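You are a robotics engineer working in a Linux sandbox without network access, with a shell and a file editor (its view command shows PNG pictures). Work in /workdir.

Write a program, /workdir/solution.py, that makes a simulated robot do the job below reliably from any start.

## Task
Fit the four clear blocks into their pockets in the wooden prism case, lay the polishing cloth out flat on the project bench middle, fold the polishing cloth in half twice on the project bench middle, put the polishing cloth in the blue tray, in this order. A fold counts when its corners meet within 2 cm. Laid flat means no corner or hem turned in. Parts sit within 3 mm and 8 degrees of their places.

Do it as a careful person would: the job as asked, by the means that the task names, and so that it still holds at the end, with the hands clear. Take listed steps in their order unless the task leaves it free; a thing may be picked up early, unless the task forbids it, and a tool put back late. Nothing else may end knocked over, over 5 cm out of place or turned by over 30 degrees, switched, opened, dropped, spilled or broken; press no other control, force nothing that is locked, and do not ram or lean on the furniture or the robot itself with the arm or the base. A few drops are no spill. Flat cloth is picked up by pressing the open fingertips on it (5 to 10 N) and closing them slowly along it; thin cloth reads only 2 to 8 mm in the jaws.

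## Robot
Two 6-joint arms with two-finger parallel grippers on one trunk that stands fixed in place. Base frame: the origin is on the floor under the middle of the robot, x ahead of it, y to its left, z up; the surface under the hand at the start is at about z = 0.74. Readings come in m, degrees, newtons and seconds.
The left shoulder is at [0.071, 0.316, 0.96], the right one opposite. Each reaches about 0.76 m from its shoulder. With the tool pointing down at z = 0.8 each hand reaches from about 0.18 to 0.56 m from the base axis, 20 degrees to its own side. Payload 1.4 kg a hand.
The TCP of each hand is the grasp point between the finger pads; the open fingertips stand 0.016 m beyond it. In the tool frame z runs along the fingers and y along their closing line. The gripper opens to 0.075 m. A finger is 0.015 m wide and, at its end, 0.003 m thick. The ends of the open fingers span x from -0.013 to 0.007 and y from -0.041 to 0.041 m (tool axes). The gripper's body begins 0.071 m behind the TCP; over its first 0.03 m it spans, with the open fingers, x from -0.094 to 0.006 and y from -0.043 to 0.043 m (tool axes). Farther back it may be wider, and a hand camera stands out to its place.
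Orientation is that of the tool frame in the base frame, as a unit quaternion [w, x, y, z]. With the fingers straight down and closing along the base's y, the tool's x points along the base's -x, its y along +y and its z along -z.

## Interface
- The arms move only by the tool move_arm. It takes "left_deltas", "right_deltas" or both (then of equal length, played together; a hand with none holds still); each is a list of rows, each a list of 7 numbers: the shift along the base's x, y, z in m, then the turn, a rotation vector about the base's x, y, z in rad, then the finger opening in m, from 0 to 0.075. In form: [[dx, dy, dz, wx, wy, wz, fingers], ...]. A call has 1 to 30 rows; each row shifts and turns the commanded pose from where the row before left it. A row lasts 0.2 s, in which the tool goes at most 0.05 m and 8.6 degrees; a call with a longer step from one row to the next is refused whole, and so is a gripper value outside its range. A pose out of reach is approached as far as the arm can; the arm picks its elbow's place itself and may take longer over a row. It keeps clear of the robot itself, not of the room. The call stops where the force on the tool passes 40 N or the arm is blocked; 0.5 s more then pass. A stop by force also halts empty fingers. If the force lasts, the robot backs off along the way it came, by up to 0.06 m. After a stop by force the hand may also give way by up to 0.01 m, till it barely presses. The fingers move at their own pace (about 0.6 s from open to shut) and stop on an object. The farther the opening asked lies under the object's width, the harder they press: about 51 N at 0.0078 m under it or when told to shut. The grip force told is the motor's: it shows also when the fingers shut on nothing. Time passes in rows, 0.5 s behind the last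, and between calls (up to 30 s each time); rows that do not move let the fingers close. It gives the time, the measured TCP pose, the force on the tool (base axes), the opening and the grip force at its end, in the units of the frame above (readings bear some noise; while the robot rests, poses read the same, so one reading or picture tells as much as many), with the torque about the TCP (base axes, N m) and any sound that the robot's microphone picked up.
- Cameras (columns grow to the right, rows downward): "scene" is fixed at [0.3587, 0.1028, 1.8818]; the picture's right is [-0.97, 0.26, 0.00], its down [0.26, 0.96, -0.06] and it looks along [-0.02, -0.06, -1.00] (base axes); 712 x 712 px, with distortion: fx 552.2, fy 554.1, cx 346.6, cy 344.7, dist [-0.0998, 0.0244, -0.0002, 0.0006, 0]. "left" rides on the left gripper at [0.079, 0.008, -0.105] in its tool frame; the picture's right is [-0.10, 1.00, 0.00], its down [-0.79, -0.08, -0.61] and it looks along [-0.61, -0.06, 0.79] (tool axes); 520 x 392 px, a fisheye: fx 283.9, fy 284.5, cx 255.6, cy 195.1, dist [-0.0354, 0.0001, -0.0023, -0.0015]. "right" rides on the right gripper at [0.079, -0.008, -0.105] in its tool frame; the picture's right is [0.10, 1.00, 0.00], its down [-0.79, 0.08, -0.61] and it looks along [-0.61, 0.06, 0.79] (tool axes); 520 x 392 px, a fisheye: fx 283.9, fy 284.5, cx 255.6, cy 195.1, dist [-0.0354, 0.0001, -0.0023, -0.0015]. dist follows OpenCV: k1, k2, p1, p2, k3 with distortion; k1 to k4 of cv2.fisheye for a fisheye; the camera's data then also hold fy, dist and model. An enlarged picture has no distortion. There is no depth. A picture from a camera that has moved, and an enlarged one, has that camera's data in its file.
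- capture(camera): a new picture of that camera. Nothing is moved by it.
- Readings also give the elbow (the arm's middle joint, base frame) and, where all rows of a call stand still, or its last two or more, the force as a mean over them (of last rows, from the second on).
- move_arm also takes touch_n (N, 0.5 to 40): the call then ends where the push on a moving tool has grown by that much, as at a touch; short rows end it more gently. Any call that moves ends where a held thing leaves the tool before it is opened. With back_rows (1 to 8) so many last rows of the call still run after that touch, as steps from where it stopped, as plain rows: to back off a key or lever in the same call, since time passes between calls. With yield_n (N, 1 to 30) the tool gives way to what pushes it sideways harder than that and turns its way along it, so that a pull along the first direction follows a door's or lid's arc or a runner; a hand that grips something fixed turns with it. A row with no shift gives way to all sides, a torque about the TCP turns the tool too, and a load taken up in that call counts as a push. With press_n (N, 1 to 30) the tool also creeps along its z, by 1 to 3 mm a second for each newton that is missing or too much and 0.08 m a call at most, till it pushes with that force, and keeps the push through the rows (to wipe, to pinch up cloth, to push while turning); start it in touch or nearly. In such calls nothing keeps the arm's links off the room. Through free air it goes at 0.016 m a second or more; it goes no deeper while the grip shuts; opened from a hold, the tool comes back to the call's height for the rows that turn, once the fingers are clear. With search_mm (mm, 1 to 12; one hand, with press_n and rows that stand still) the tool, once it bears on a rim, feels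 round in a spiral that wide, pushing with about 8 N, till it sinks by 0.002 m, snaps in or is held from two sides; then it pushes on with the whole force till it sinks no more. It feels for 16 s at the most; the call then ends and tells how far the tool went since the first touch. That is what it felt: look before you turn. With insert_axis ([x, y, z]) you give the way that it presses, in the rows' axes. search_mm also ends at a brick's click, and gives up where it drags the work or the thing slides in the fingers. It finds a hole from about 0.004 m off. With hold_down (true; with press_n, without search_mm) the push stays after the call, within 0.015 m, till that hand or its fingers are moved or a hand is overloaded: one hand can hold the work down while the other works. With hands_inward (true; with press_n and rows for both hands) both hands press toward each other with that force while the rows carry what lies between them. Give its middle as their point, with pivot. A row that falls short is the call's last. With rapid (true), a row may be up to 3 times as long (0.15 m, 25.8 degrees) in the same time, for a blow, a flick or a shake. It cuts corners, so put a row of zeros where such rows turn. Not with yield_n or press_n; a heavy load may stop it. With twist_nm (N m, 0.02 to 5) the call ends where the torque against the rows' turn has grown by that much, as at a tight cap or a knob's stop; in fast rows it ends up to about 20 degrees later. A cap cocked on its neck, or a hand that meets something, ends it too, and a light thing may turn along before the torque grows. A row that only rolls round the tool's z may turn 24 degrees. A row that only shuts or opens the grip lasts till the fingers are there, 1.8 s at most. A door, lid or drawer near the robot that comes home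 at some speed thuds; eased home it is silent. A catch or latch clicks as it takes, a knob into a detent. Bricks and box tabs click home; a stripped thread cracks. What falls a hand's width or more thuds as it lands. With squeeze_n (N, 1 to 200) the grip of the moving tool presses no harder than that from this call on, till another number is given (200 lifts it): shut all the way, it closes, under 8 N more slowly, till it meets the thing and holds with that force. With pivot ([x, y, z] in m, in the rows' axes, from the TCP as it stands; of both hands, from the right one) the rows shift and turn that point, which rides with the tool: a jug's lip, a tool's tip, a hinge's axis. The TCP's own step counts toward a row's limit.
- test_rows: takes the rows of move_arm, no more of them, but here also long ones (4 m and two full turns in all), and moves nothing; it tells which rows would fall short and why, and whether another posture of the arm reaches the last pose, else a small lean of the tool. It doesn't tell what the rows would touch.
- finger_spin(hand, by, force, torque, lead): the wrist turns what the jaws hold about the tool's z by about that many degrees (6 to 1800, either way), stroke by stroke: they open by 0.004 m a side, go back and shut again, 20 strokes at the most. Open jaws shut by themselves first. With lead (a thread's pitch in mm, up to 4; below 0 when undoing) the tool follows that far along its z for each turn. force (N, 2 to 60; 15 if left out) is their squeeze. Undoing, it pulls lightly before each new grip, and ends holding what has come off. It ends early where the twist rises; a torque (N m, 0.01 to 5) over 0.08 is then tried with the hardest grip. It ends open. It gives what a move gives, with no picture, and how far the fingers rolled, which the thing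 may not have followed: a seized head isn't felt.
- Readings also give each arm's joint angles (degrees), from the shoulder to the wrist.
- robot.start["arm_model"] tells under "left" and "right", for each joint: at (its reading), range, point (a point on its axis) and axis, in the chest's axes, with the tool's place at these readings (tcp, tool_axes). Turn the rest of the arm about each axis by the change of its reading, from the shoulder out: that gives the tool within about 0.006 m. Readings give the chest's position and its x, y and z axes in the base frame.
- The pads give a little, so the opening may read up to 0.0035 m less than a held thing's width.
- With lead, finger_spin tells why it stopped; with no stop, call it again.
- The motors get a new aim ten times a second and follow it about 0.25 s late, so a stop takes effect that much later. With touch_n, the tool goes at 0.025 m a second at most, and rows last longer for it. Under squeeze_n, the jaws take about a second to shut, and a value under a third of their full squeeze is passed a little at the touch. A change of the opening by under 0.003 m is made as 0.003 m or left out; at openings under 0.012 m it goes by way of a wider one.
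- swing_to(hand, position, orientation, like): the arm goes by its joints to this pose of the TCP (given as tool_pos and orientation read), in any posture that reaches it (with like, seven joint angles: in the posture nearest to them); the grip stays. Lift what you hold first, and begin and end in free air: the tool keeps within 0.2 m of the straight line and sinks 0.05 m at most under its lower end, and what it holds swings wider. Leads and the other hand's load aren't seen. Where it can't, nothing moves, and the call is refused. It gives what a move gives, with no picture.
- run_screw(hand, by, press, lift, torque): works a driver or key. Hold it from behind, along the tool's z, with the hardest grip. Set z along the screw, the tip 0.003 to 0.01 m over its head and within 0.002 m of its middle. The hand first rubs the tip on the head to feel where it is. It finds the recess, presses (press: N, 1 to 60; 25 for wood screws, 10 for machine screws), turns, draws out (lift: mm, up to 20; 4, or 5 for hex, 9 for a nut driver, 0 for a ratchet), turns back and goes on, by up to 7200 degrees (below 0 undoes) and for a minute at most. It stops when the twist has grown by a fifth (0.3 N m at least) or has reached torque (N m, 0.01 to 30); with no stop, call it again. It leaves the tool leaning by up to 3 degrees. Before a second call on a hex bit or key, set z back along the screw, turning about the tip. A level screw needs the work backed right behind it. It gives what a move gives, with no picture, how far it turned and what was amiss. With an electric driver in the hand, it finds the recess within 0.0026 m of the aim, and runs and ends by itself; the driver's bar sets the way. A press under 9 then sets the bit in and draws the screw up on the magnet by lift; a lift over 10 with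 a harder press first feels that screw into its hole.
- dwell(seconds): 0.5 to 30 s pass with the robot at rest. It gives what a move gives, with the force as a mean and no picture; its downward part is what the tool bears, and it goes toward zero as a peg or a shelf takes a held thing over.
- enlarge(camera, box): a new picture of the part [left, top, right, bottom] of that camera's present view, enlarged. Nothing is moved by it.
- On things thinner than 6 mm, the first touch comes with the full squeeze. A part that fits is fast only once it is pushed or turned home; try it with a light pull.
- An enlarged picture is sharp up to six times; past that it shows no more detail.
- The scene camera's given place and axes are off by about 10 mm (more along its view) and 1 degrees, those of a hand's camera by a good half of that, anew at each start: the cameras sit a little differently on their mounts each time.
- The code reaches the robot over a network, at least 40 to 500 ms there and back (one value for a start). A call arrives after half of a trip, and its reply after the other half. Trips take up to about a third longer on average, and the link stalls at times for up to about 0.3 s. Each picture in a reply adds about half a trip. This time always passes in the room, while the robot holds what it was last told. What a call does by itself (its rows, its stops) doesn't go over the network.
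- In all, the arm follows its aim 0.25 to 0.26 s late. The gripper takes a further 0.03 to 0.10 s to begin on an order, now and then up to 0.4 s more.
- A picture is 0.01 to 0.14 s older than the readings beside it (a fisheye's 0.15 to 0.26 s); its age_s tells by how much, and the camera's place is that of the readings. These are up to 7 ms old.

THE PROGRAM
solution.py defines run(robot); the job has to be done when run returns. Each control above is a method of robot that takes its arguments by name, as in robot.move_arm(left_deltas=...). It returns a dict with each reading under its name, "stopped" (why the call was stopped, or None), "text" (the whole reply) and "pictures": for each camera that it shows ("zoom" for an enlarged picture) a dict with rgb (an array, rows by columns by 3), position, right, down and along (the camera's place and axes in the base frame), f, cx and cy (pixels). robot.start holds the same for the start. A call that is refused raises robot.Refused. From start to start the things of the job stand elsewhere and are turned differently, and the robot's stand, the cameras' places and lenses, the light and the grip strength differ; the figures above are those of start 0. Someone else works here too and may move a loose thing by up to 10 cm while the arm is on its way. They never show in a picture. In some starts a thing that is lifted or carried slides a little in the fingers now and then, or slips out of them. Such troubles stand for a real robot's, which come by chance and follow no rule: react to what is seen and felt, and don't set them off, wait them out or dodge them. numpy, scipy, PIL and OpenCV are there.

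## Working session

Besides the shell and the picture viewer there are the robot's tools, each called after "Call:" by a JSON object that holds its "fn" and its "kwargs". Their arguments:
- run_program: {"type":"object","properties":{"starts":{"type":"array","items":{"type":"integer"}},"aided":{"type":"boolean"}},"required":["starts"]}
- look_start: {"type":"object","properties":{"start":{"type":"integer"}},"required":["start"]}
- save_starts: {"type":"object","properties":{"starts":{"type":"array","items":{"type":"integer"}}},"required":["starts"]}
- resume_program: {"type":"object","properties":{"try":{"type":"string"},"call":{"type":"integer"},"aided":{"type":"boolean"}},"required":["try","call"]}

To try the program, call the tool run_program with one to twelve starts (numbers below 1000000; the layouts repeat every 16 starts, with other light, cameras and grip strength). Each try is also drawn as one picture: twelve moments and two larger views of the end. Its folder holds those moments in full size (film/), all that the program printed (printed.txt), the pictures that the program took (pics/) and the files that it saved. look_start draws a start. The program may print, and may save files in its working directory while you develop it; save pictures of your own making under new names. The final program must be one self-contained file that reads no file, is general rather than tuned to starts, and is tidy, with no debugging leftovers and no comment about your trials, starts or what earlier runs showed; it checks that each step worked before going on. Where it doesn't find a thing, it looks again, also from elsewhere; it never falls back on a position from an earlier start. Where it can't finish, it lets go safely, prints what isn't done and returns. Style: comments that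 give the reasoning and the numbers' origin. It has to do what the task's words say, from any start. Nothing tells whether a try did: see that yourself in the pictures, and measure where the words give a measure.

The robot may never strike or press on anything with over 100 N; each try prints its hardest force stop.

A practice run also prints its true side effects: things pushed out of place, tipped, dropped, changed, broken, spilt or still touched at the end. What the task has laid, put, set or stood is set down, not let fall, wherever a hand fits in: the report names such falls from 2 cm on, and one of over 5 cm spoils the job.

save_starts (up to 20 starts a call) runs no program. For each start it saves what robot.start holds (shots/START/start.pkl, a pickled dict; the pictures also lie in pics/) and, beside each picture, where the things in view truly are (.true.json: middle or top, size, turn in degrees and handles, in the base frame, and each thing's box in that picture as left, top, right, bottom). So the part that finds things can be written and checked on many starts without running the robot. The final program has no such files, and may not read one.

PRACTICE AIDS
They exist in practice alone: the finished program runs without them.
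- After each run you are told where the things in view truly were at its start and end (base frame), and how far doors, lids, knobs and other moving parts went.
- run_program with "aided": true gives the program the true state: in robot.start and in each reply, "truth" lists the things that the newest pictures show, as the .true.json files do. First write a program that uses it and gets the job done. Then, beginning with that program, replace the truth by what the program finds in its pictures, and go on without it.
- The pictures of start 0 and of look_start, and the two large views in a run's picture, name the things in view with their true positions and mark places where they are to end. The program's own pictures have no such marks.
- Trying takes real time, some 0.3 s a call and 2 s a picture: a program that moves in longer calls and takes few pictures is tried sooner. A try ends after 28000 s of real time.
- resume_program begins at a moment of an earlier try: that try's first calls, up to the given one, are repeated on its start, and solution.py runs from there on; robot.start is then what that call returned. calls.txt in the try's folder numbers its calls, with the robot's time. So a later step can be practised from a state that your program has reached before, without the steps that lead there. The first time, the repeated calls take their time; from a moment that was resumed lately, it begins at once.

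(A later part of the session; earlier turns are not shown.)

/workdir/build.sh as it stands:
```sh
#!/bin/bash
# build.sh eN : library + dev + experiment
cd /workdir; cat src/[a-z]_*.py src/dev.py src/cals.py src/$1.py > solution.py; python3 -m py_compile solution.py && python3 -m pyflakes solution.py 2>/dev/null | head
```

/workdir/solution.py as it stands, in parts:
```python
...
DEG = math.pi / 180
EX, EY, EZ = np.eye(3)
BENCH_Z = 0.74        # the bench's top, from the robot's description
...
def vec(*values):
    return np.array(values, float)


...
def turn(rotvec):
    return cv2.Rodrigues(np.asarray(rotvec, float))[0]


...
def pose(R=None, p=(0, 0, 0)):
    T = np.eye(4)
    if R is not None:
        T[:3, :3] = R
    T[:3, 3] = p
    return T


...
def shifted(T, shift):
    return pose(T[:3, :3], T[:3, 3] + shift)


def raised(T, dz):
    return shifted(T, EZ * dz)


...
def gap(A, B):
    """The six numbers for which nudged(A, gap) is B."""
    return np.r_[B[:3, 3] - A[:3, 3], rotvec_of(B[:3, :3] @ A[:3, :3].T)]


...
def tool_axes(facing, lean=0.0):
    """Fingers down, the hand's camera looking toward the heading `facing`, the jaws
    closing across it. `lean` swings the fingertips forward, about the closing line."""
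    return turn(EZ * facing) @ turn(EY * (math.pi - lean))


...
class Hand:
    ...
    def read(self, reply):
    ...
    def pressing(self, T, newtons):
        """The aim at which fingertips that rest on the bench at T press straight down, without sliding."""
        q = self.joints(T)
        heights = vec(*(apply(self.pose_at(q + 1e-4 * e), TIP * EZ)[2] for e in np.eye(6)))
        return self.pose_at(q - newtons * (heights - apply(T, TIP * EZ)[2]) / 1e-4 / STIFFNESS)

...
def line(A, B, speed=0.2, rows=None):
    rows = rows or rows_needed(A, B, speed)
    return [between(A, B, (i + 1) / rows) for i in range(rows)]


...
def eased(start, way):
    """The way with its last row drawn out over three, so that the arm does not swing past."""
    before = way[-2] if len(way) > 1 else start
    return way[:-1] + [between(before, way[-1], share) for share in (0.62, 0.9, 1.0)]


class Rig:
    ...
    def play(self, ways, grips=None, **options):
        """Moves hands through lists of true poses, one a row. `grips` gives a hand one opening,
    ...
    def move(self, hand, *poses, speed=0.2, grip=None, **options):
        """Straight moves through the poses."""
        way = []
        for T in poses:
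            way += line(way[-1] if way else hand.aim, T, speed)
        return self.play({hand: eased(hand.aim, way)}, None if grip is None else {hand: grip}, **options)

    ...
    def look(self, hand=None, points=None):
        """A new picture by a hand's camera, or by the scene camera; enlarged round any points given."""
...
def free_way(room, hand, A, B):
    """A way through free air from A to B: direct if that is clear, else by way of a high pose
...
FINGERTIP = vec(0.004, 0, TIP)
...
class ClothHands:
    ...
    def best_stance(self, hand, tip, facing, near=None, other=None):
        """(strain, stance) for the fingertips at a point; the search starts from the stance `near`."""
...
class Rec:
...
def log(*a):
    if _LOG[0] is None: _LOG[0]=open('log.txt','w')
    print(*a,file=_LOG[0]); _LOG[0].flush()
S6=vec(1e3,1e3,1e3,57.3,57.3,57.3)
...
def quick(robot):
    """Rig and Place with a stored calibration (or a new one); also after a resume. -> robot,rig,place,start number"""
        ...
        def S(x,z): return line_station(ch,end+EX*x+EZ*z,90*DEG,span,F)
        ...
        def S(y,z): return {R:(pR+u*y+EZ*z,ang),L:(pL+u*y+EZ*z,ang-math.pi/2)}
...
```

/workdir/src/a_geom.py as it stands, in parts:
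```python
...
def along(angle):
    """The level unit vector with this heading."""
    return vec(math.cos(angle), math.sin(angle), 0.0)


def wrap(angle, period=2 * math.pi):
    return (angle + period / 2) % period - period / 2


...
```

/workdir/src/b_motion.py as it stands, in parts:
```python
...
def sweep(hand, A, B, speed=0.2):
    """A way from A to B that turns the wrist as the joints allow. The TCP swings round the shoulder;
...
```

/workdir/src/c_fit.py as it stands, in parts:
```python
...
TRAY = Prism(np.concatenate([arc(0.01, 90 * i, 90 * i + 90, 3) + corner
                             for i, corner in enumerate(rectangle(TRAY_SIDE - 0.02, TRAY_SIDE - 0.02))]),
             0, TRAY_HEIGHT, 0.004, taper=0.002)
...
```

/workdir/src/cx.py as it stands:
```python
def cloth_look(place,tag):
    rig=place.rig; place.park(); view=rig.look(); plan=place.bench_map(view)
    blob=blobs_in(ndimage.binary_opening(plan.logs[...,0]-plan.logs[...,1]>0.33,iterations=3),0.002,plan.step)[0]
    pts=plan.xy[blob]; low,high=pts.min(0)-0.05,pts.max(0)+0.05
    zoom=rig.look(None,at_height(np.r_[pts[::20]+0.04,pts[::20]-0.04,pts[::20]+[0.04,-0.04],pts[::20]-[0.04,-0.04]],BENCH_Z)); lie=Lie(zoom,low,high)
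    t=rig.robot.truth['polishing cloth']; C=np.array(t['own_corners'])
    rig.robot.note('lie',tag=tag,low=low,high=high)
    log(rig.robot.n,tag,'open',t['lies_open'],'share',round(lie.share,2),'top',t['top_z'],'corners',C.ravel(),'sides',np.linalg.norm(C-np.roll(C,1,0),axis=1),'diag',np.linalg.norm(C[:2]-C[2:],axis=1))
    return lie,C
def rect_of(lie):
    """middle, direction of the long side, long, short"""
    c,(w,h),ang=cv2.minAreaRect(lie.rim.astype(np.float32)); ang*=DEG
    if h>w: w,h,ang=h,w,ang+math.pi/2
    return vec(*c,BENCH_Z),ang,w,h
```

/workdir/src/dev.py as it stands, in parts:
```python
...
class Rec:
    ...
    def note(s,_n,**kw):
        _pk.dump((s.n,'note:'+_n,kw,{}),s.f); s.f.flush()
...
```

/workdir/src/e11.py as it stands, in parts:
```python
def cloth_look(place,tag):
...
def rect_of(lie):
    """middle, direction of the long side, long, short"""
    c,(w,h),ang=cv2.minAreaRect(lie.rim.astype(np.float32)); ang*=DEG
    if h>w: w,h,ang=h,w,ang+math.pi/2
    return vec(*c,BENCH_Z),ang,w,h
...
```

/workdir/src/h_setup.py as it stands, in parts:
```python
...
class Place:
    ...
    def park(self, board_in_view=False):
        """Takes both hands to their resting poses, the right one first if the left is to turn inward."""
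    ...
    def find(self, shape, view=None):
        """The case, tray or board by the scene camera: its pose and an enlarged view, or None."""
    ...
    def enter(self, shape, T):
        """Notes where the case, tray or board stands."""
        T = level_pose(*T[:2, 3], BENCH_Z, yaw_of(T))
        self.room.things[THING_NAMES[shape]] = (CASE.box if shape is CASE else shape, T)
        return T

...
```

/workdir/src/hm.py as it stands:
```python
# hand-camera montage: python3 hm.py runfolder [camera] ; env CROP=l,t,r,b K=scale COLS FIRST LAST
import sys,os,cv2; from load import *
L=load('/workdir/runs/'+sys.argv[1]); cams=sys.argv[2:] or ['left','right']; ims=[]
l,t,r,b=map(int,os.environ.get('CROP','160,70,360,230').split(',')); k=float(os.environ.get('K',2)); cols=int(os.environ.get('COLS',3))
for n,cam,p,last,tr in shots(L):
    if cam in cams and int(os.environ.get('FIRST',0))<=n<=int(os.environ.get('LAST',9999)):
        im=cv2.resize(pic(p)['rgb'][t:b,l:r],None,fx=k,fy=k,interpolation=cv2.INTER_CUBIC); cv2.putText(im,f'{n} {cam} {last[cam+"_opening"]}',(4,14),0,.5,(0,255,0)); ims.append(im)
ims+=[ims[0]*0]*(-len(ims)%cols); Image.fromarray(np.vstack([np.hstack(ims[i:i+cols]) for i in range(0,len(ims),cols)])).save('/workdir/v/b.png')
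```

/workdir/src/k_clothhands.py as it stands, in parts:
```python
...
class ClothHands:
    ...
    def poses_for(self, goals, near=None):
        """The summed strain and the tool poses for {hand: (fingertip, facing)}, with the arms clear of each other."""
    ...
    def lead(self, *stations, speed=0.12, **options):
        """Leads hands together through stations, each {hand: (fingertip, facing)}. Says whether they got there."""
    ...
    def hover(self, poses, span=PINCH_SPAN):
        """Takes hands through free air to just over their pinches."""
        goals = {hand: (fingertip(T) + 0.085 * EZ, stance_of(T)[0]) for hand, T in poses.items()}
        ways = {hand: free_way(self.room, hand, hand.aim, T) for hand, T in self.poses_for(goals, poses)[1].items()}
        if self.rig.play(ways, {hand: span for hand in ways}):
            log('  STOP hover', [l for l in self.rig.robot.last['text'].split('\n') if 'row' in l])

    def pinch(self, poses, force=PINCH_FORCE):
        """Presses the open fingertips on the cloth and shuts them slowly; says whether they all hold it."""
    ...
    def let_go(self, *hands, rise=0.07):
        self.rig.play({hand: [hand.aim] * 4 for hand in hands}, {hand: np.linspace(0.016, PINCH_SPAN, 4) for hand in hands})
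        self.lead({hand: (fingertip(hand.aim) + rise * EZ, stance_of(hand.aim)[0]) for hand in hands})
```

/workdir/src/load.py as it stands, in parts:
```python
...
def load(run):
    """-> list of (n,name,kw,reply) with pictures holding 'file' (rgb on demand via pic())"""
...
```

View /workdir/v/a.png

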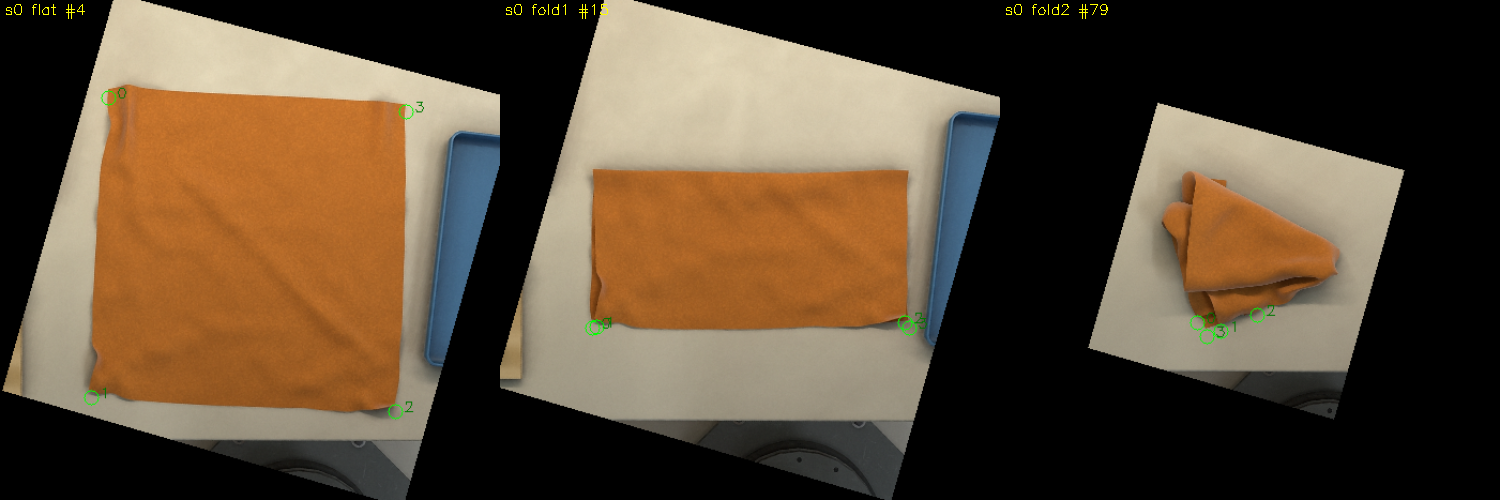

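View /workdir/v/b.png

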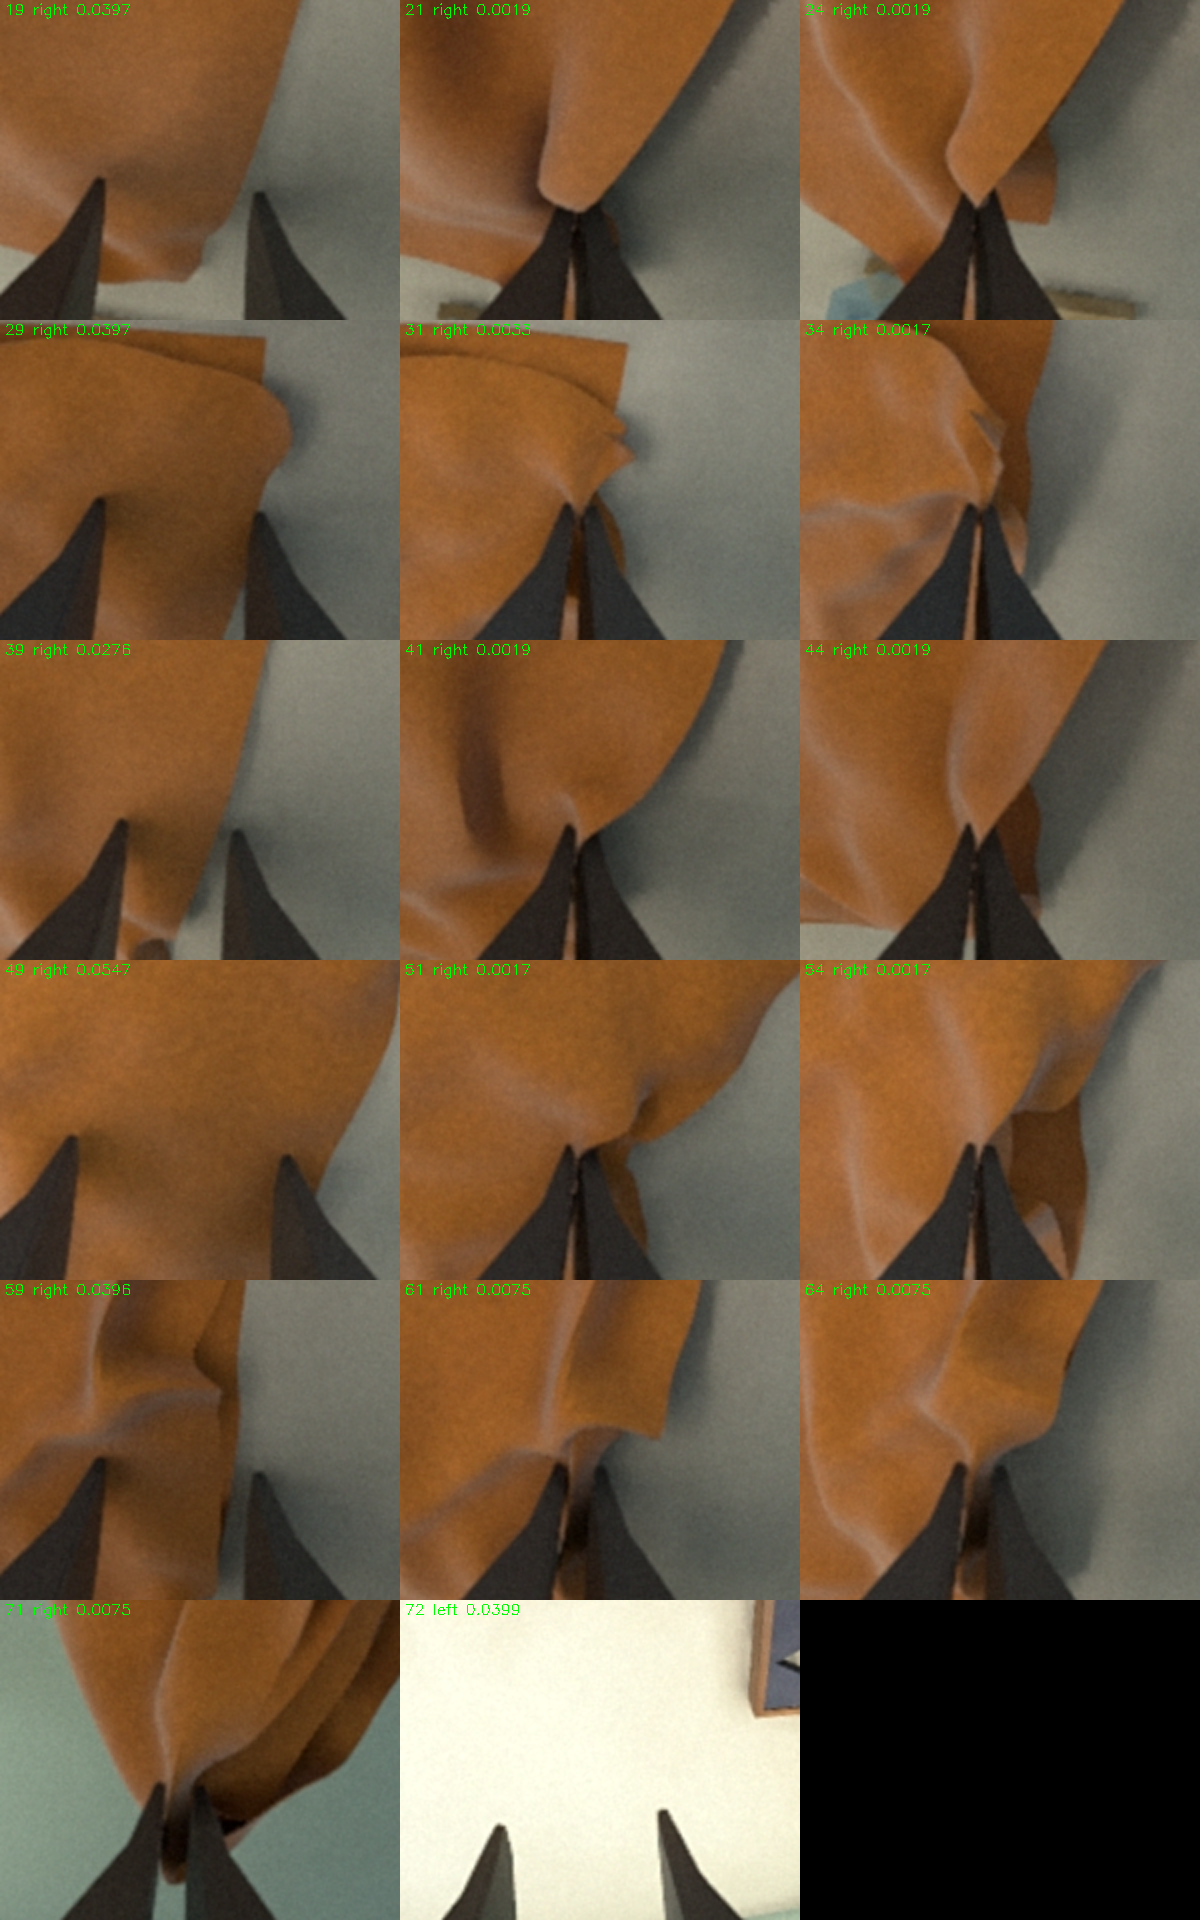

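```bash
cd /workdir; sed -n 84,104p runs/015_start0/calls.txt | tr '\n' ';'
cd src; cat > e12b.py <<'E'
def scoop_poses(ch,hand,edge,outward,facing,span,out,t,rmax,still):
    ch.facing_play=3*DEG; st,stance=ch.best_stance(hand,edge,facing)
    R0=tool_axes(facing,stance[1]); sg=np.sign(R0[:,1]@outward)
    Ts=[]; gs=np.linspace(span,0,10)
    for g in gs:
        R=turn(np.cross(EZ,outward)*math.asin(min(t/(g+0.001),math.sin(rmax*DEG))))@R0
        outer=edge+outward*(out-(span-g)*(1+still)/2)
        Ts.append(pose(R,outer-R@(FINGERTIP+sg*EY*(g/2+0.0025))))
    return st,Ts,gs
def scoop(ch,hand,edge,outward,facing,span=0.045,out=0.005,t=0.007,rmax=22,still=1,force=5,film=True):
    rig=ch.rig; st,Ts,gs=scoop_poses(ch,hand,edge,outward,facing,span,out,t,rmax,still)
    rig.play({hand:eased(hand.aim,free_way(ch.room,hand,hand.aim,raised(Ts[0],0.05)) if np.linalg.norm(gap(hand.aim,Ts[0])[:3])>0.25 else line(hand.aim,raised(Ts[0],0.04)))+eased(raised(Ts[0],0.04),line(raised(Ts[0],0.04),raised(Ts[0],0.012),rows=2))},{hand:span})
    miss=np.clip(gap(hand.aim,hand.at)[:3],-0.004,0.004)*vec(1,1,0); Ts=[shifted(T,-miss) for T in Ts]
    rig.play({hand:line(hand.aim,Ts[0],rows=2)+line(Ts[0],hand.pressing(Ts[0],force),rows=2)})
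    log('  down',(gap(Ts[0],hand.at)*S6).round(1),hand.force); rig.look(hand)
    for a,b in ((1,5),(5,10)):
        rig.play({hand:[hand.pressing(T,force) for T in Ts[a:b]]},{hand:gs[a:b]})
        log('  ',rig.robot.n,'shut',(gap(Ts[b-1],hand.at)*S6).round(1),hand.force,hand.opening); rig.look(hand)
    return Ts
def run(robot):
    robot,rig,place,s=quick(robot); L,R=rig.hands; room=place.room; ch=ClothHands(place)
    try:
        o=-EX; ang=90*DEG
        for y,kw in TRIALS:
            edge=vec(0.3635,y,BENCH_Z); log('trial',y,kw); Ts=scoop(ch,R,edge,o,ang,**kw)
            rig.move(R,Ts[-1],raised(Ts[-1],0.03),speed=0.08); log('   up',R.opening); rig.look(R)
            if y==TRIALS[-1][0]: break
            rig.move(R,raised(shifted(Ts[-1],o*0.003),0.005),speed=0.08); rig.play({R:[R.aim]*2+line(R.aim,raised(R.aim,0.04),rows=2)},{R:0.04})
    except Exception:
        import traceback; log(traceback.format_exc())
    log('end',robot.n,_tm.time()-robot.t0)
E
cat > ../mk.sh <<'E'
#!/bin/bash
# mk.sh eN 'python line' : builds solution.py from cx.py + eNb.py + the line
cd /workdir; (cat src/cx.py src/$1b.py; echo "$2") > src/$1.py; ./build.sh $1; python3 -c "import ast;ast.parse(open('solution.py').read())"; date
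E
chmod +x ../mk.sh; ../mk.sh e12 'TRIALS=[(0.04,dict()),(0.19,dict(t=0.010,rmax=28))]'
```

```text
84 262.9 s swing_to;85 263.7 s swing_to;86 263.9 s capture;87 264.3 s enlarge;88 270.8 s move_arm;89 272.6 s move_arm;90 277.5 s move_arm;91 278.8 s move_arm;92 283.7 s move_arm;93 288.0 s move_arm;94 289.7 s move_arm;95 291.7 s move_arm;96 297.7 s move_arm;97 297.9 s capture;98 298.2 s enlarge;99 303.9 s move_arm;100 309.1 s move_arm;101 310.8 s move_arm;102 311.0 s capture;103 313.6 s move_arm;104 313.7 s capture;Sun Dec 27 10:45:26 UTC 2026
```

Call:
{"fn": "resume_program", "kwargs": {"try": "runs/015_start0", "call": 98, "aided": true}}

```text
start 0: the program ran to its end; ended at 333 s after 27 calls; force stops 1, the hardest at 40 N; side effects: none; picture: runs/016_start0/film.png
truly, at the start (base frame, m): wooden prism case middle [0.608, 0.378, 0.75], turned 172.0 degrees; triangular prism middle [0.346, 0.395, 0.765], turned -70.0 degrees; half-round block middle [0.266, 0.523, 0.754], turned -86.0 degrees; oblong block middle [0.436, 0.367, 0.765], turned -126.0 degrees; round block middle [0.458, 0.475, 0.759], turned -96.0 degrees; polishing cloth middle [0.446, 0.063, 0.764], its own corners [[0.435, 0.18, 0.741], [0.477, 0.101, 0.741], [0.435, -0.082, 0.741], [0.411, 0.116, 0.776]], 17% lying open; cloth tray top [0.451, -0.242, 0.744], turned -96.0 degrees; prism board middle [0.369, 0.438, 0.746], turned -90.0 degrees; blue tray middle [0.451, -0.242, 0.752], turned -96.0 degrees
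truly, at the end (base frame, m): wooden prism case middle [0.608, 0.378, 0.75], turned 172.0 degrees; triangular prism middle [0.346, 0.395, 0.765], turned -70.0 degrees; half-round block middle [0.266, 0.523, 0.754], turned -86.0 degrees; oblong block middle [0.436, 0.367, 0.765], turned -126.0 degrees; round block middle [0.458, 0.475, 0.759], turned -96.0 degrees; polishing cloth middle [0.458, 0.096, 0.743], its own corners [[0.367, 0.263, 0.741], [0.366, 0.249, 0.744], [0.391, -0.072, 0.755], [0.384, -0.078, 0.741]], 48% lying open; project bench middle top [0.49, 0.108, 0.74], turned -90.0 degrees; cloth tray top [0.451, -0.242, 0.744], turned -96.0 degrees; prism board middle [0.369, 0.438, 0.746], turned -90.0 degrees; blue tray middle [0.451, -0.242, 0.752], turned -96.0 degrees
```

```bash
cd /workdir; cat runs/016_start0/log.txt; cd src; COLS=4 K=1.7 python3 hm.py 016_start0
```

```text
trial 0.04 {}
  down [-3.5 -1.6 -0.6 -0.1  1.  -0. ] [-1.7 -0.9  7. ]
   7 shut [-14.1  -3.3  -0.7  -1.1   2.8   0.1] [-1.1  1.2  6.6] 0.0239
   9 shut [-7.1 -1.8  0.3 -0.3  1.8  0.1] [-2.4 -2.   7.7] 0.0023
   up 0.0016
trial 0.19 {'t': 0.01, 'rmax': 28}
  down [-0.4 -0.7  2.3 -0.5 -0.1 -0.1] [1.5 0.5 6.8]
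   18 shut [-10.3  -3.2   1.8  -1.3   2.    0.3] [-1.3  2.6  8. ] 0.025
   20 shut [-24.5  -2.1   2.6  -1.7   3.3   1. ] [-1.4  0.8  0.6] 0.0
   up 0.0
end 23 77.09407377243042
```

View /workdir/v/b.png

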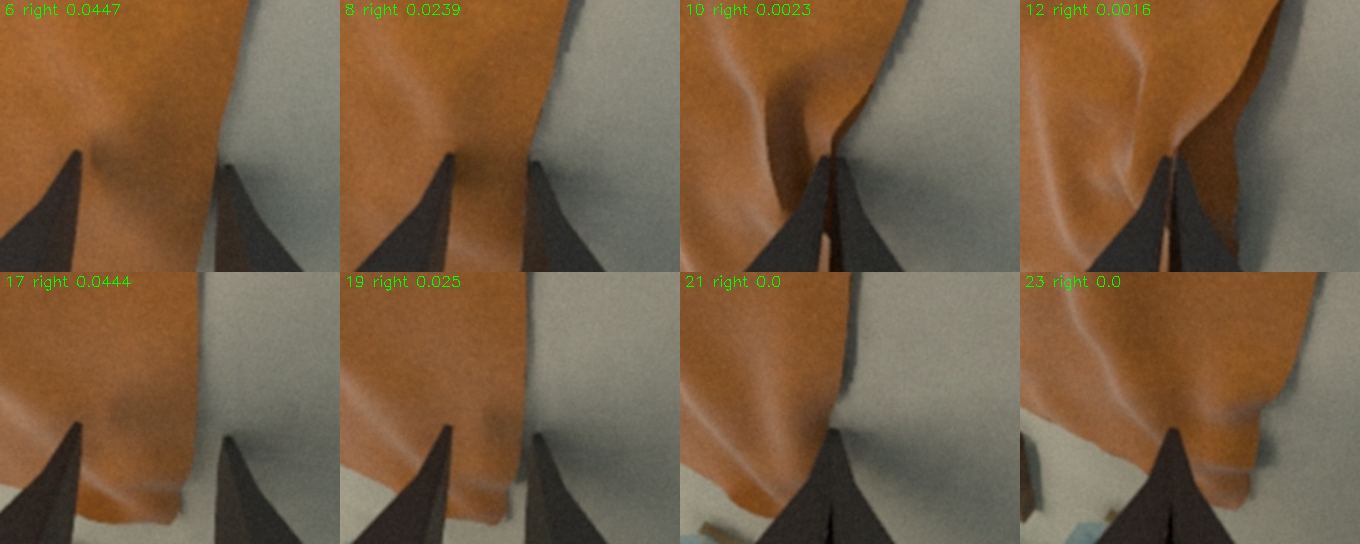

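```bash
cd /workdir; grep -n -i "stop" runs/016_start0/calls.txt runs/016_start0/printed.txt | tail -3; cd src; python3 - <<'E'
from load import *
for n,name,kw,r in load('/workdir/runs/016_start0'):
    if r.get('stopped'): print(n,r['stopped'])
E
cat > e13b.py <<'E'
def trial(ch,hand,p,facing,span,roll=0,drift=0,force=8,lean=None,last=False,rows=9):
    """p: middle between the fingertips; roll>0: the finger on the tool's +y side (left of facing) is lower; drift toward -y"""
    rig=ch.rig; ch.facing_play=3*DEG; p=vec(*p,BENCH_Z); facing*=DEG; st,stance=ch.best_stance(hand,p,facing)
    side=along(facing+math.pi/2); R=turn(np.cross(EZ,side)*roll*DEG)@tool_axes(facing,stance[1] if lean is None else lean*DEG)
    gs=np.linspace(span,0,rows+1); Ts=[pose(R,p-side*drift*(span-g)/2+EZ*g/2*abs(roll)*DEG-R@FINGERTIP) for g in gs]
    log('trial',p,facing/DEG,span,roll,drift,force,'lean',stance[1]/DEG,st)
    up=raised(Ts[0],0.05)
    rig.play({hand:(free_way(ch.room,hand,hand.aim,up) if np.linalg.norm(gap(hand.aim,Ts[0])[:3])>0.28 else sweep(hand,hand.aim,up))+eased(up,line(up,raised(Ts[0],0.012),rows=2))},{hand:span})
    miss=np.clip(gap(hand.aim,hand.at)[:3],-0.004,0.004)*vec(1,1,0); Ts=[shifted(T,-miss) for T in Ts]
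    rig.play({hand:line(hand.aim,Ts[0],rows=2)+line(Ts[0],hand.pressing(Ts[0],force),rows=2)})
    log('  down',(gap(Ts[0],hand.at)*S6).round(1),hand.force); rig.look(hand); m=rows*2//3
    for a,b in ((1,m),(m,rows+1)):
        rig.play({hand:[hand.pressing(T,force) for T in Ts[a:b]]},{hand:gs[a:b]})
        log('  ',rig.robot.n,'shut',(gap(Ts[b-1],hand.at)*S6).round(1),hand.force,hand.opening); rig.look(hand)
    rig.move(hand,Ts[-1],raised(Ts[-1],0.035),speed=0.08); rig.look(hand); log('   up',hand.opening,np.array(rig.robot.truth['polishing cloth']['own_corners']).ravel())
    if not last:
        rig.move(hand,raised(Ts[-1],0.005),speed=0.08); rig.play({hand:[hand.aim]*2+line(hand.aim,raised(hand.aim,0.05),rows=2)},{hand:0.04})
def run(robot):
    robot,rig,place,s=quick(robot); L,R=rig.hands; room=place.room; ch=ClothHands(place)
    try:
        for i,(side,*a,kw) in enumerate(TRIALS):
            if i and side!=TRIALS[i-1][0]: place.park()
            trial(ch,{'L':L,'R':R}[side],*a,last=i==len(TRIALS)-1,**kw)
    except Exception:
        import traceback; log(traceback.format_exc())
    log('end',robot.n,_tm.time()-robot.t0)
E
# open edge at x=0.3635, left open corner at (0.3635,0.274); facing 90 -> tool +y side is -x (outer)
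../mk.sh e13 'TRIALS=[("R",(0.3635+0.026,0.02),90,0.06,dict(roll=3)),("L",(0.3635+0.018,0.274-0.018),-45,0.06,dict())]'
```

```text
20 stopped in row 5 (right hand): the force on the tool passed its limit at 40 N (the readings are from after the stop); the commanded pose is now the measured one
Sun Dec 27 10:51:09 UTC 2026
```

Call:
{"fn": "resume_program", "kwargs": {"try": "runs/015_start0", "call": 98, "aided": true}}

```text
start 0: the program ran to its end; ended at 347 s after 28 calls; force stops 0; side effects: lens cloth is still touched; picture: runs/017_start0/film.png
truly, at the start (base frame, m): wooden prism case middle [0.608, 0.378, 0.75], turned 172.0 degrees; triangular prism middle [0.346, 0.395, 0.765], turned -70.0 degrees; half-round block middle [0.266, 0.523, 0.754], turned -86.0 degrees; oblong block middle [0.436, 0.367, 0.765], turned -126.0 degrees; round block middle [0.458, 0.475, 0.759], turned -96.0 degrees; polishing cloth middle [0.446, 0.063, 0.764], its own corners [[0.435, 0.18, 0.741], [0.477, 0.101, 0.741], [0.435, -0.082, 0.741], [0.411, 0.116, 0.776]], 17% lying open; cloth tray top [0.451, -0.242, 0.744], turned -96.0 degrees; prism board middle [0.369, 0.438, 0.746], turned -90.0 degrees; blue tray middle [0.451, -0.242, 0.752], turned -96.0 degrees
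truly, at the end (base frame, m): wooden prism case middle [0.608, 0.378, 0.75], turned 172.0 degrees; triangular prism middle [0.346, 0.395, 0.765], turned -70.0 degrees; half-round block middle [0.266, 0.523, 0.754], turned -86.0 degrees; oblong block middle [0.436, 0.367, 0.765], turned -126.0 degrees; round block middle [0.458, 0.475, 0.759], turned -96.0 degrees; polishing cloth middle [0.428, 0.096, 0.749], its own corners [[0.365, 0.261, 0.79], [0.374, 0.252, 0.795], [0.337, -0.062, 0.754], [0.338, -0.072, 0.741]], 46% lying open; project bench middle top [0.49, 0.108, 0.74], turned -90.0 degrees; cloth tray top [0.451, -0.242, 0.744], turned -96.0 degrees; prism board middle [0.369, 0.438, 0.746], turned -90.0 degrees
```

```bash
cd /workdir; ./mk.sh e13 'TRIALS=[("L",(0.3635+0.013,0.274-0.013),-45,0.045,dict()),("R",(0.3635+0.012,0.04),0,0.075,dict(force=9,rows=12))]'
```

```text
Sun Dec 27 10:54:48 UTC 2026
```

Call:
{"fn": "resume_program", "kwargs": {"try": "runs/015_start0", "call": 98, "aided": true}}

```text
start 0: the program ran to its end; ended at 344 s after 28 calls; force stops 0; side effects: lens cloth is still touched; picture: runs/018_start0/film.png
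truly, at the start (base frame, m): wooden prism case middle [0.608, 0.378, 0.75], turned 172.0 degrees; triangular prism middle [0.346, 0.395, 0.765], turned -70.0 degrees; half-round block middle [0.266, 0.523, 0.754], turned -86.0 degrees; oblong block middle [0.436, 0.367, 0.765], turned -126.0 degrees; round block middle [0.458, 0.475, 0.759], turned -96.0 degrees; polishing cloth middle [0.446, 0.063, 0.764], its own corners [[0.435, 0.18, 0.741], [0.477, 0.101, 0.741], [0.435, -0.082, 0.741], [0.411, 0.116, 0.776]], 17% lying open; cloth tray top [0.451, -0.242, 0.744], turned -96.0 degrees; prism board middle [0.369, 0.438, 0.746], turned -90.0 degrees; blue tray middle [0.451, -0.242, 0.752], turned -96.0 degrees
truly, at the end (base frame, m): wooden prism case middle [0.608, 0.378, 0.75], turned 172.0 degrees; triangular prism middle [0.346, 0.395, 0.765], turned -70.0 degrees; half-round block middle [0.266, 0.523, 0.754], turned -86.0 degrees; oblong block middle [0.436, 0.367, 0.765], turned -126.0 degrees; round block middle [0.458, 0.475, 0.759], turned -96.0 degrees; polishing cloth middle [0.426, 0.091, 0.75], its own corners [[0.336, 0.245, 0.741], [0.334, 0.236, 0.748], [0.34, -0.008, 0.754], [0.332, -0.009, 0.741]], 42% lying open; project bench middle top [0.49, 0.108, 0.74], turned -90.0 degrees; cloth tray top [0.451, -0.242, 0.744], turned -96.0 degrees; blue tray middle [0.451, -0.242, 0.752], turned -96.0 degrees; prism board middle [0.369, 0.438, 0.746], turned -90.0 degrees
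```

```bash
cd /workdir; cat runs/017_start0/log.txt runs/018_start0/log.txt; cd src; COLS=4 K=1.5 CROP=140,60,380,230 python3 hm.py 017_start0; cp ../v/b.png ../v/c.png; COLS=4 K=1.5 CROP=140,60,380,230 python3 hm.py 018_start0; python3 -c "
from PIL import Image; import numpy as np
Image.fromarray(np.vstack([np.array(Image.open('../v/'+f)) for f in ('c.png','b.png')])).save('../v/b.png')"
```

```text
trial [0.3895 0.02   0.74  ] 90.0 0.06 3 0 8 lean 10.000000000000002 1.5806137627780456e-33
  down [-3.9 -2.  -0.5 -0.5  0.7 -0. ] [ 0.9 -0.4  9.6]
   7 shut [-5.  -2.1 -0.2 -0.7  0.8 -0.2] [ 0.7  0.  10.5] 0.0251
   9 shut [-4.7 -2.6  0.4 -0.9  0.6 -0.3] [-0.8 -0.8 11.3] 0.0026
   up 0.0025 [ 0.356  0.26   0.741  0.354  0.252  0.744  0.336 -0.049  0.757  0.338 -0.051  0.741]
trial [0.3815 0.256  0.74  ] -45.0 0.06 0 0 8 lean 10.000000000000002 1.5806137627780456e-33
  down [-6.3 -0.1 -3.5  0.4  1.3  0. ] [-0.3 -0.6  8.8]
   19 shut [-4.9  0.4 -3.8  0.6  0.8  0.1] [1.05 0.38 8.71] 0.0408
   21 shut [-4.3  1.8 -3.7  0.4  0.9 -0.4] [-0.19 -0.12  9.85] 0.0028
   up 0.0028 [ 0.365  0.261  0.79   0.374  0.252  0.795  0.337 -0.062  0.754  0.338 -0.072  0.741]
end 24 149.42812514305115
trial [0.3765 0.261  0.74  ] -45.0 0.045 0 0 8 lean 10.000000000000002 1.5806137627780456e-33
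  down [-5.2 -0.5 -3.3 -0.1  1.1 -0.2] [ 0.4 -1.2 10.4]
   6 shut [-3.4  0.7 -3.8  0.4  0.8  0.1] [ 0.38 -0.28  8.37] 0.0193
   8 shut [-2.8  0.5 -3.7  0.3  0.7  0.1] [ 0.44 -0.04  9.35] 0.004
   up 0.0018 [ 0.364  0.265  0.779  0.368  0.261  0.796  0.359 -0.066  0.754  0.357 -0.073  0.741]
trial [0.3755 0.04   0.74  ] 0.0 0.075 0 0 9 lean 10.000000000000002 1.5806137627780456e-33
  down [-1.5 -0.8  1.3 -0.3 -0.  -0.1] [-1.1 -1.4 10.9]
   19 shut [-1.3  0.3  1.4 -0.2  0.1 -0.3] [-0.65 -0.96 10.95] 0.03
   21 shut [-1.5 -0.5  1.2 -0.6  0.1 -0.3] [ 0.1  -0.21 11.82] 0.0086
   up 0.0029 [ 0.336  0.245  0.741  0.334  0.236  0.748  0.34  -0.008  0.754  0.332 -0.009  0.741]
end 24 128.72335481643677
```

View /workdir/v/b.png

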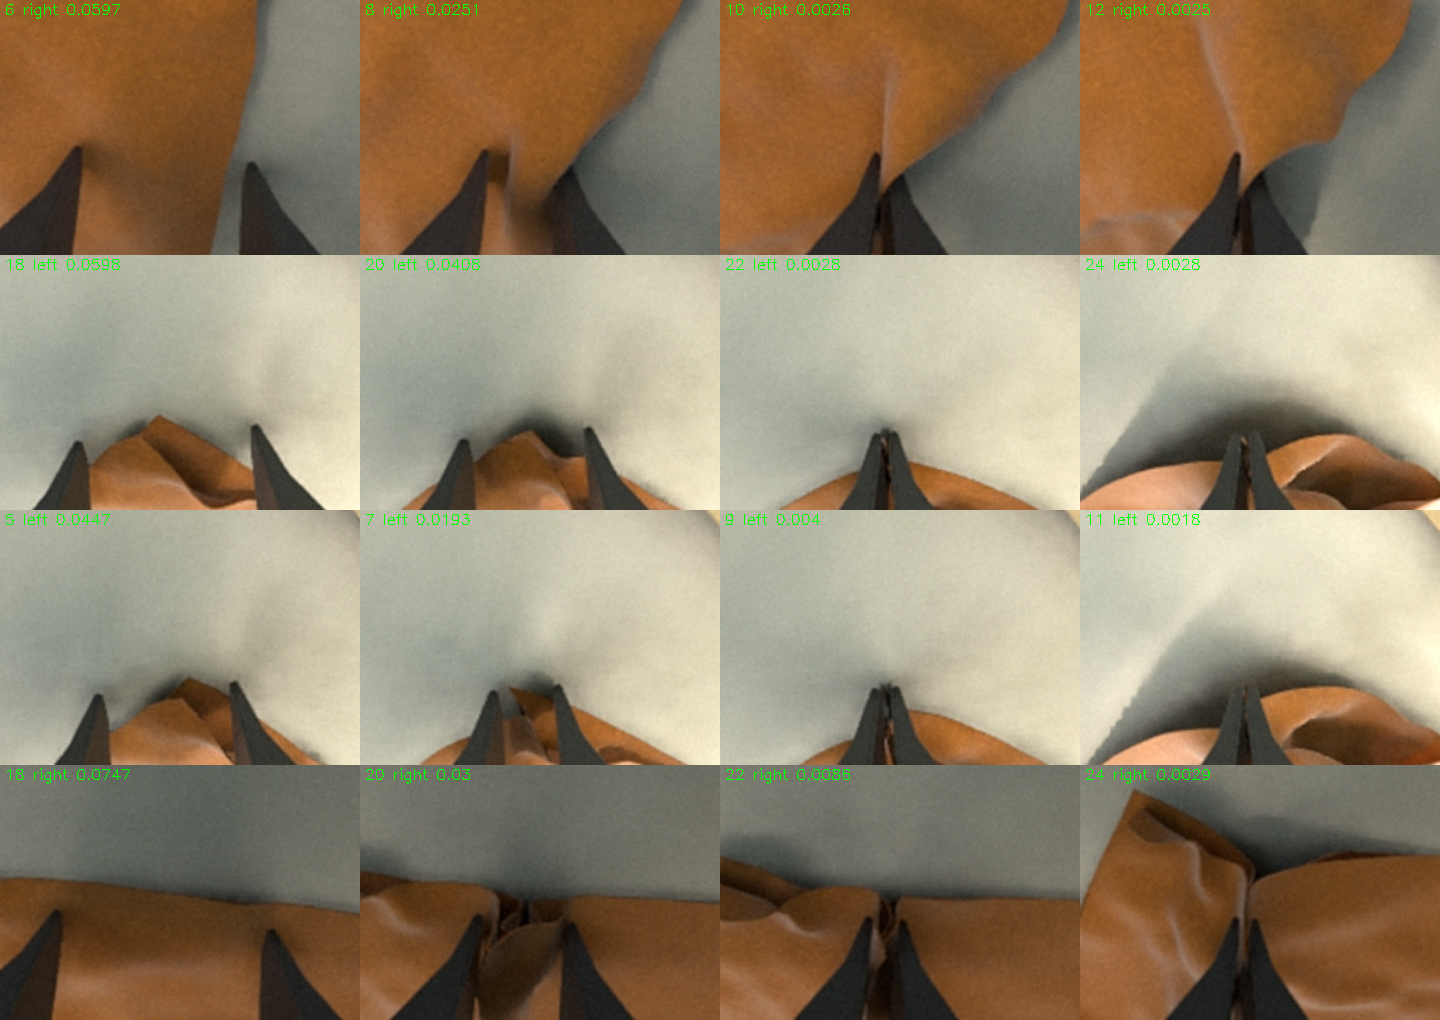

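```bash
cd /workdir
cd src; sed -n '1,/^def run/p' e13b.py | sed '$d' > e14b.py; cat >> e14b.py <<'E'
def run(robot):
    robot,rig,place,s=quick(robot); L,R=rig.hands; room=place.room; ch=ClothHands(place)
    try:
        for sh in (TRAY,):
            f=place.find(sh); f and place.enter(sh,f[0])
        c=vec(0.451,0.0966,BENCH_Z); trial(ch,R,c[:2],0,SPAN,force=9,last=True,rows=9); ch.facing_play=5*DEG
        def S(y,z): return {R:(c+EY*y+EZ*z,0.0)}
        ch.lead(S(0.03,0.10),S(0.14,0.19)); rig.look(R); log('hang',R.opening)
        ch.lead(S(0.17,0.19),S(0.11,0.145),S(-0.06,0.02),S(-0.08,0.008)); rig.look(R)
        rig.play({R:[R.aim]*3},{R:[0.015,0.03,0.045]}); ch.lead(S(-0.08,0.07))
        lie,C=cloth_look(place,'fold2')
    except Exception:
        import traceback; log(traceback.format_exc())
    log('end',robot.n,_tm.time()-robot.t0)
E
../mk.sh e14 'SPAN=0.07'
```

```text
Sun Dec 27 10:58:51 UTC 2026
```

Call:
{"fn": "resume_program", "kwargs": {"try": "runs/015_start0", "call": 98, "aided": true}}

```text
start 0: the program ran to its end; ended at 349 s after 28 calls; force stops 0; side effects: none; picture: runs/019_start0/film.png
truly, at the start (base frame, m): wooden prism case middle [0.608, 0.378, 0.75], turned 172.0 degrees; triangular prism middle [0.346, 0.395, 0.765], turned -70.0 degrees; half-round block middle [0.266, 0.523, 0.754], turned -86.0 degrees; oblong block middle [0.436, 0.367, 0.765], turned -126.0 degrees; round block middle [0.458, 0.475, 0.759], turned -96.0 degrees; polishing cloth middle [0.446, 0.063, 0.764], its own corners [[0.435, 0.18, 0.741], [0.477, 0.101, 0.741], [0.435, -0.082, 0.741], [0.411, 0.116, 0.776]], 17% lying open; cloth tray top [0.451, -0.242, 0.744], turned -96.0 degrees; prism board middle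 [0.369, 0.438, 0.746], turned -90.0 degrees; blue tray middle [0.451, -0.242, 0.752], turned -96.0 degrees
truly, at the end (base frame, m): wooden prism case middle [0.608, 0.378, 0.75], turned 172.0 degrees; triangular prism middle [0.346, 0.395, 0.765], turned -70.0 degrees; half-round block middle [0.266, 0.523, 0.754], turned -86.0 degrees; oblong block middle [0.436, 0.367, 0.765], turned -126.0 degrees; round block middle [0.458, 0.475, 0.759], turned -96.0 degrees; polishing cloth middle [0.451, 0.081, 0.752], its own corners [[0.422, 0.202, 0.743], [0.409, 0.176, 0.741], [0.45, 0.089, 0.741], [0.423, 0.165, 0.741]], 23% lying open; project bench middle top [0.49, 0.108, 0.74], turned -90.0 degrees; cloth tray top [0.451, -0.242, 0.744], turned -96.0 degrees; prism board middle [0.369, 0.438, 0.746], turned -90.0 degrees
```

```bash
cd /workdir; cat runs/019_start0/log.txt; cd src; COLS=3 K=1 CROP=100,0,420,260 python3 hm.py 019_start0; SIZE=520 python3 cm.py 019 0;  python3 -c "
from PIL import Image; import numpy as np
Image.fromarray(np.hstack([np.array(Image.open('../v/'+f)) for f in ('b.png','a.png')])).save('../v/b.png')"
```

```text
find tray [ 0.4591 -0.2401  0.7408] -6.585707183441076 0.95
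trial [0.451  0.0966 0.74  ] 0.0 0.07 0 0 9 lean 22.000000000000004 0.09000000000000002
  down [-2.5 -0.5  2.  -0.2  0.4 -0.2] [-0.4 -2.  10.9]
   9 shut [-2.1  0.4  2.   0.   0.3 -0.3] [ 0.16 -0.09 12.57] 0.0308
   11 shut [-2.8 -2.6  1.6 -0.9  0.5 -0.4] [-1.13 -1.81 12.73] 0.0023
   up 0.0023 [ 0.362  0.25   0.742  0.365  0.234  0.746  0.367 -0.044  0.755  0.36  -0.05   0.741]
hang 0.0023
24 fold2 open 0.23 share 0.24 top 0.798 corners [0.422 0.202 0.743 0.409 0.176 0.741 0.45  0.089 0.741 0.423 0.165 0.741] sides [0.0371 0.0291 0.0962 0.0807] diag [0.1164 0.0178]
end 24 171.59390711784363
```

View /workdir/v/b.png

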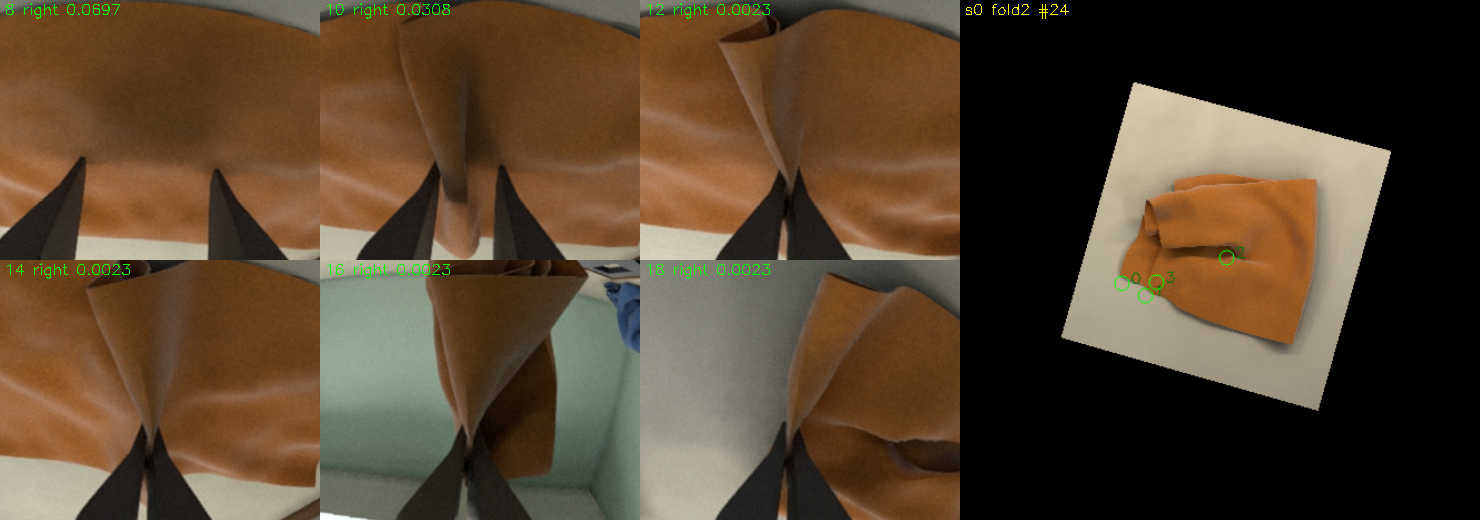

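```bash
cd /workdir
cd src; cat > e15b.py <<'E'
def line_station(ch,mid,ang,span,facings):
    """hands on a line with heading ang (from right to left)"""
    return {h:(mid+along(ang)*h.sign*span/2,ang+f) for h,f in facings.items()}
def middle_fold(place,ch,c,ang,width,length,to,to_ang,way,jaw,margin=0.010):
    rig=place.rig; L,R=rig.hands; span=width-2*margin; ch.facing_play=8*DEG
    opts=[]
    for fl in (0,math.pi):
        F={R:0.0,L:fl}; st,G=ch.poses_for(line_station(ch,c,ang,span,F))
        st2=ch.poses_for(line_station(ch,to+along(to_ang+way*math.pi/2)*length/4,to_ang,span,F))[0]; opts.append((st+st2,fl,F,G))
    log('strain',[(round(o[0],1),o[1]) for o in opts]); st,fl,F,G=min(opts,key=lambda o:o[0]); rig.robot.note('pair',G=list(G.values()))
    ch.hover(G,jaw); ch.pinch(G,9)
    ch.facing_play=20*DEG; d=along(to_ang+way*math.pi/2); hang=length/2-jaw/2; end=to+d*(length/4-jaw/2+0.005)
    def S(p,z,a=to_ang): return line_station(ch,p+EZ*z,a,span,F)
    ch.lead(S(c,hang+0.02,ang),S(end-d*(hang*1.25+0.06),hang+0.035)); log('hang',L.opening,R.opening); rig.look(L); rig.look(R)
    ch.lead(S(end-d*hang*1.25,hang-0.003),S(end-d*0.02,0.02),S(end,0.007),speed=0.12); rig.look(L); rig.look(R)
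    ch.let_go(L,R)
def run(robot):
    robot,rig,place,s=quick(robot); L,R=rig.hands; room=place.room; ch=ClothHands(place)
    try:
        if FIRST:
            lie,C=cloth_look(place,'flat'); c,ang,w,h=rect_of(lie); a=wrap(ang,math.pi/2)+math.pi/2
            middle_fold(place,ch,c,a,0.345,0.345,vec(0.46,0.09,BENCH_Z),25*DEG,1,0.04)
        lie,C=cloth_look(place,'fold1'); c,ang,w,h=rect_of(lie); a=wrap(ang,math.pi)+math.pi/2; log('rect',c,a/DEG,w,h)
        middle_fold(place,ch,c,a,0.172,0.345,vec(0.40,0.07,BENCH_Z),90*DEG,WAY,JAW,0.012)
        lie,C=cloth_look(place,'fold2')
    except Exception:
        import traceback; log(traceback.format_exc())
    log('end',robot.n,_tm.time()-robot.t0)
E
../mk.sh e15 'FIRST,WAY,JAW=1,1,0.065'
```

```text
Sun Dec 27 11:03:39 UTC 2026
```

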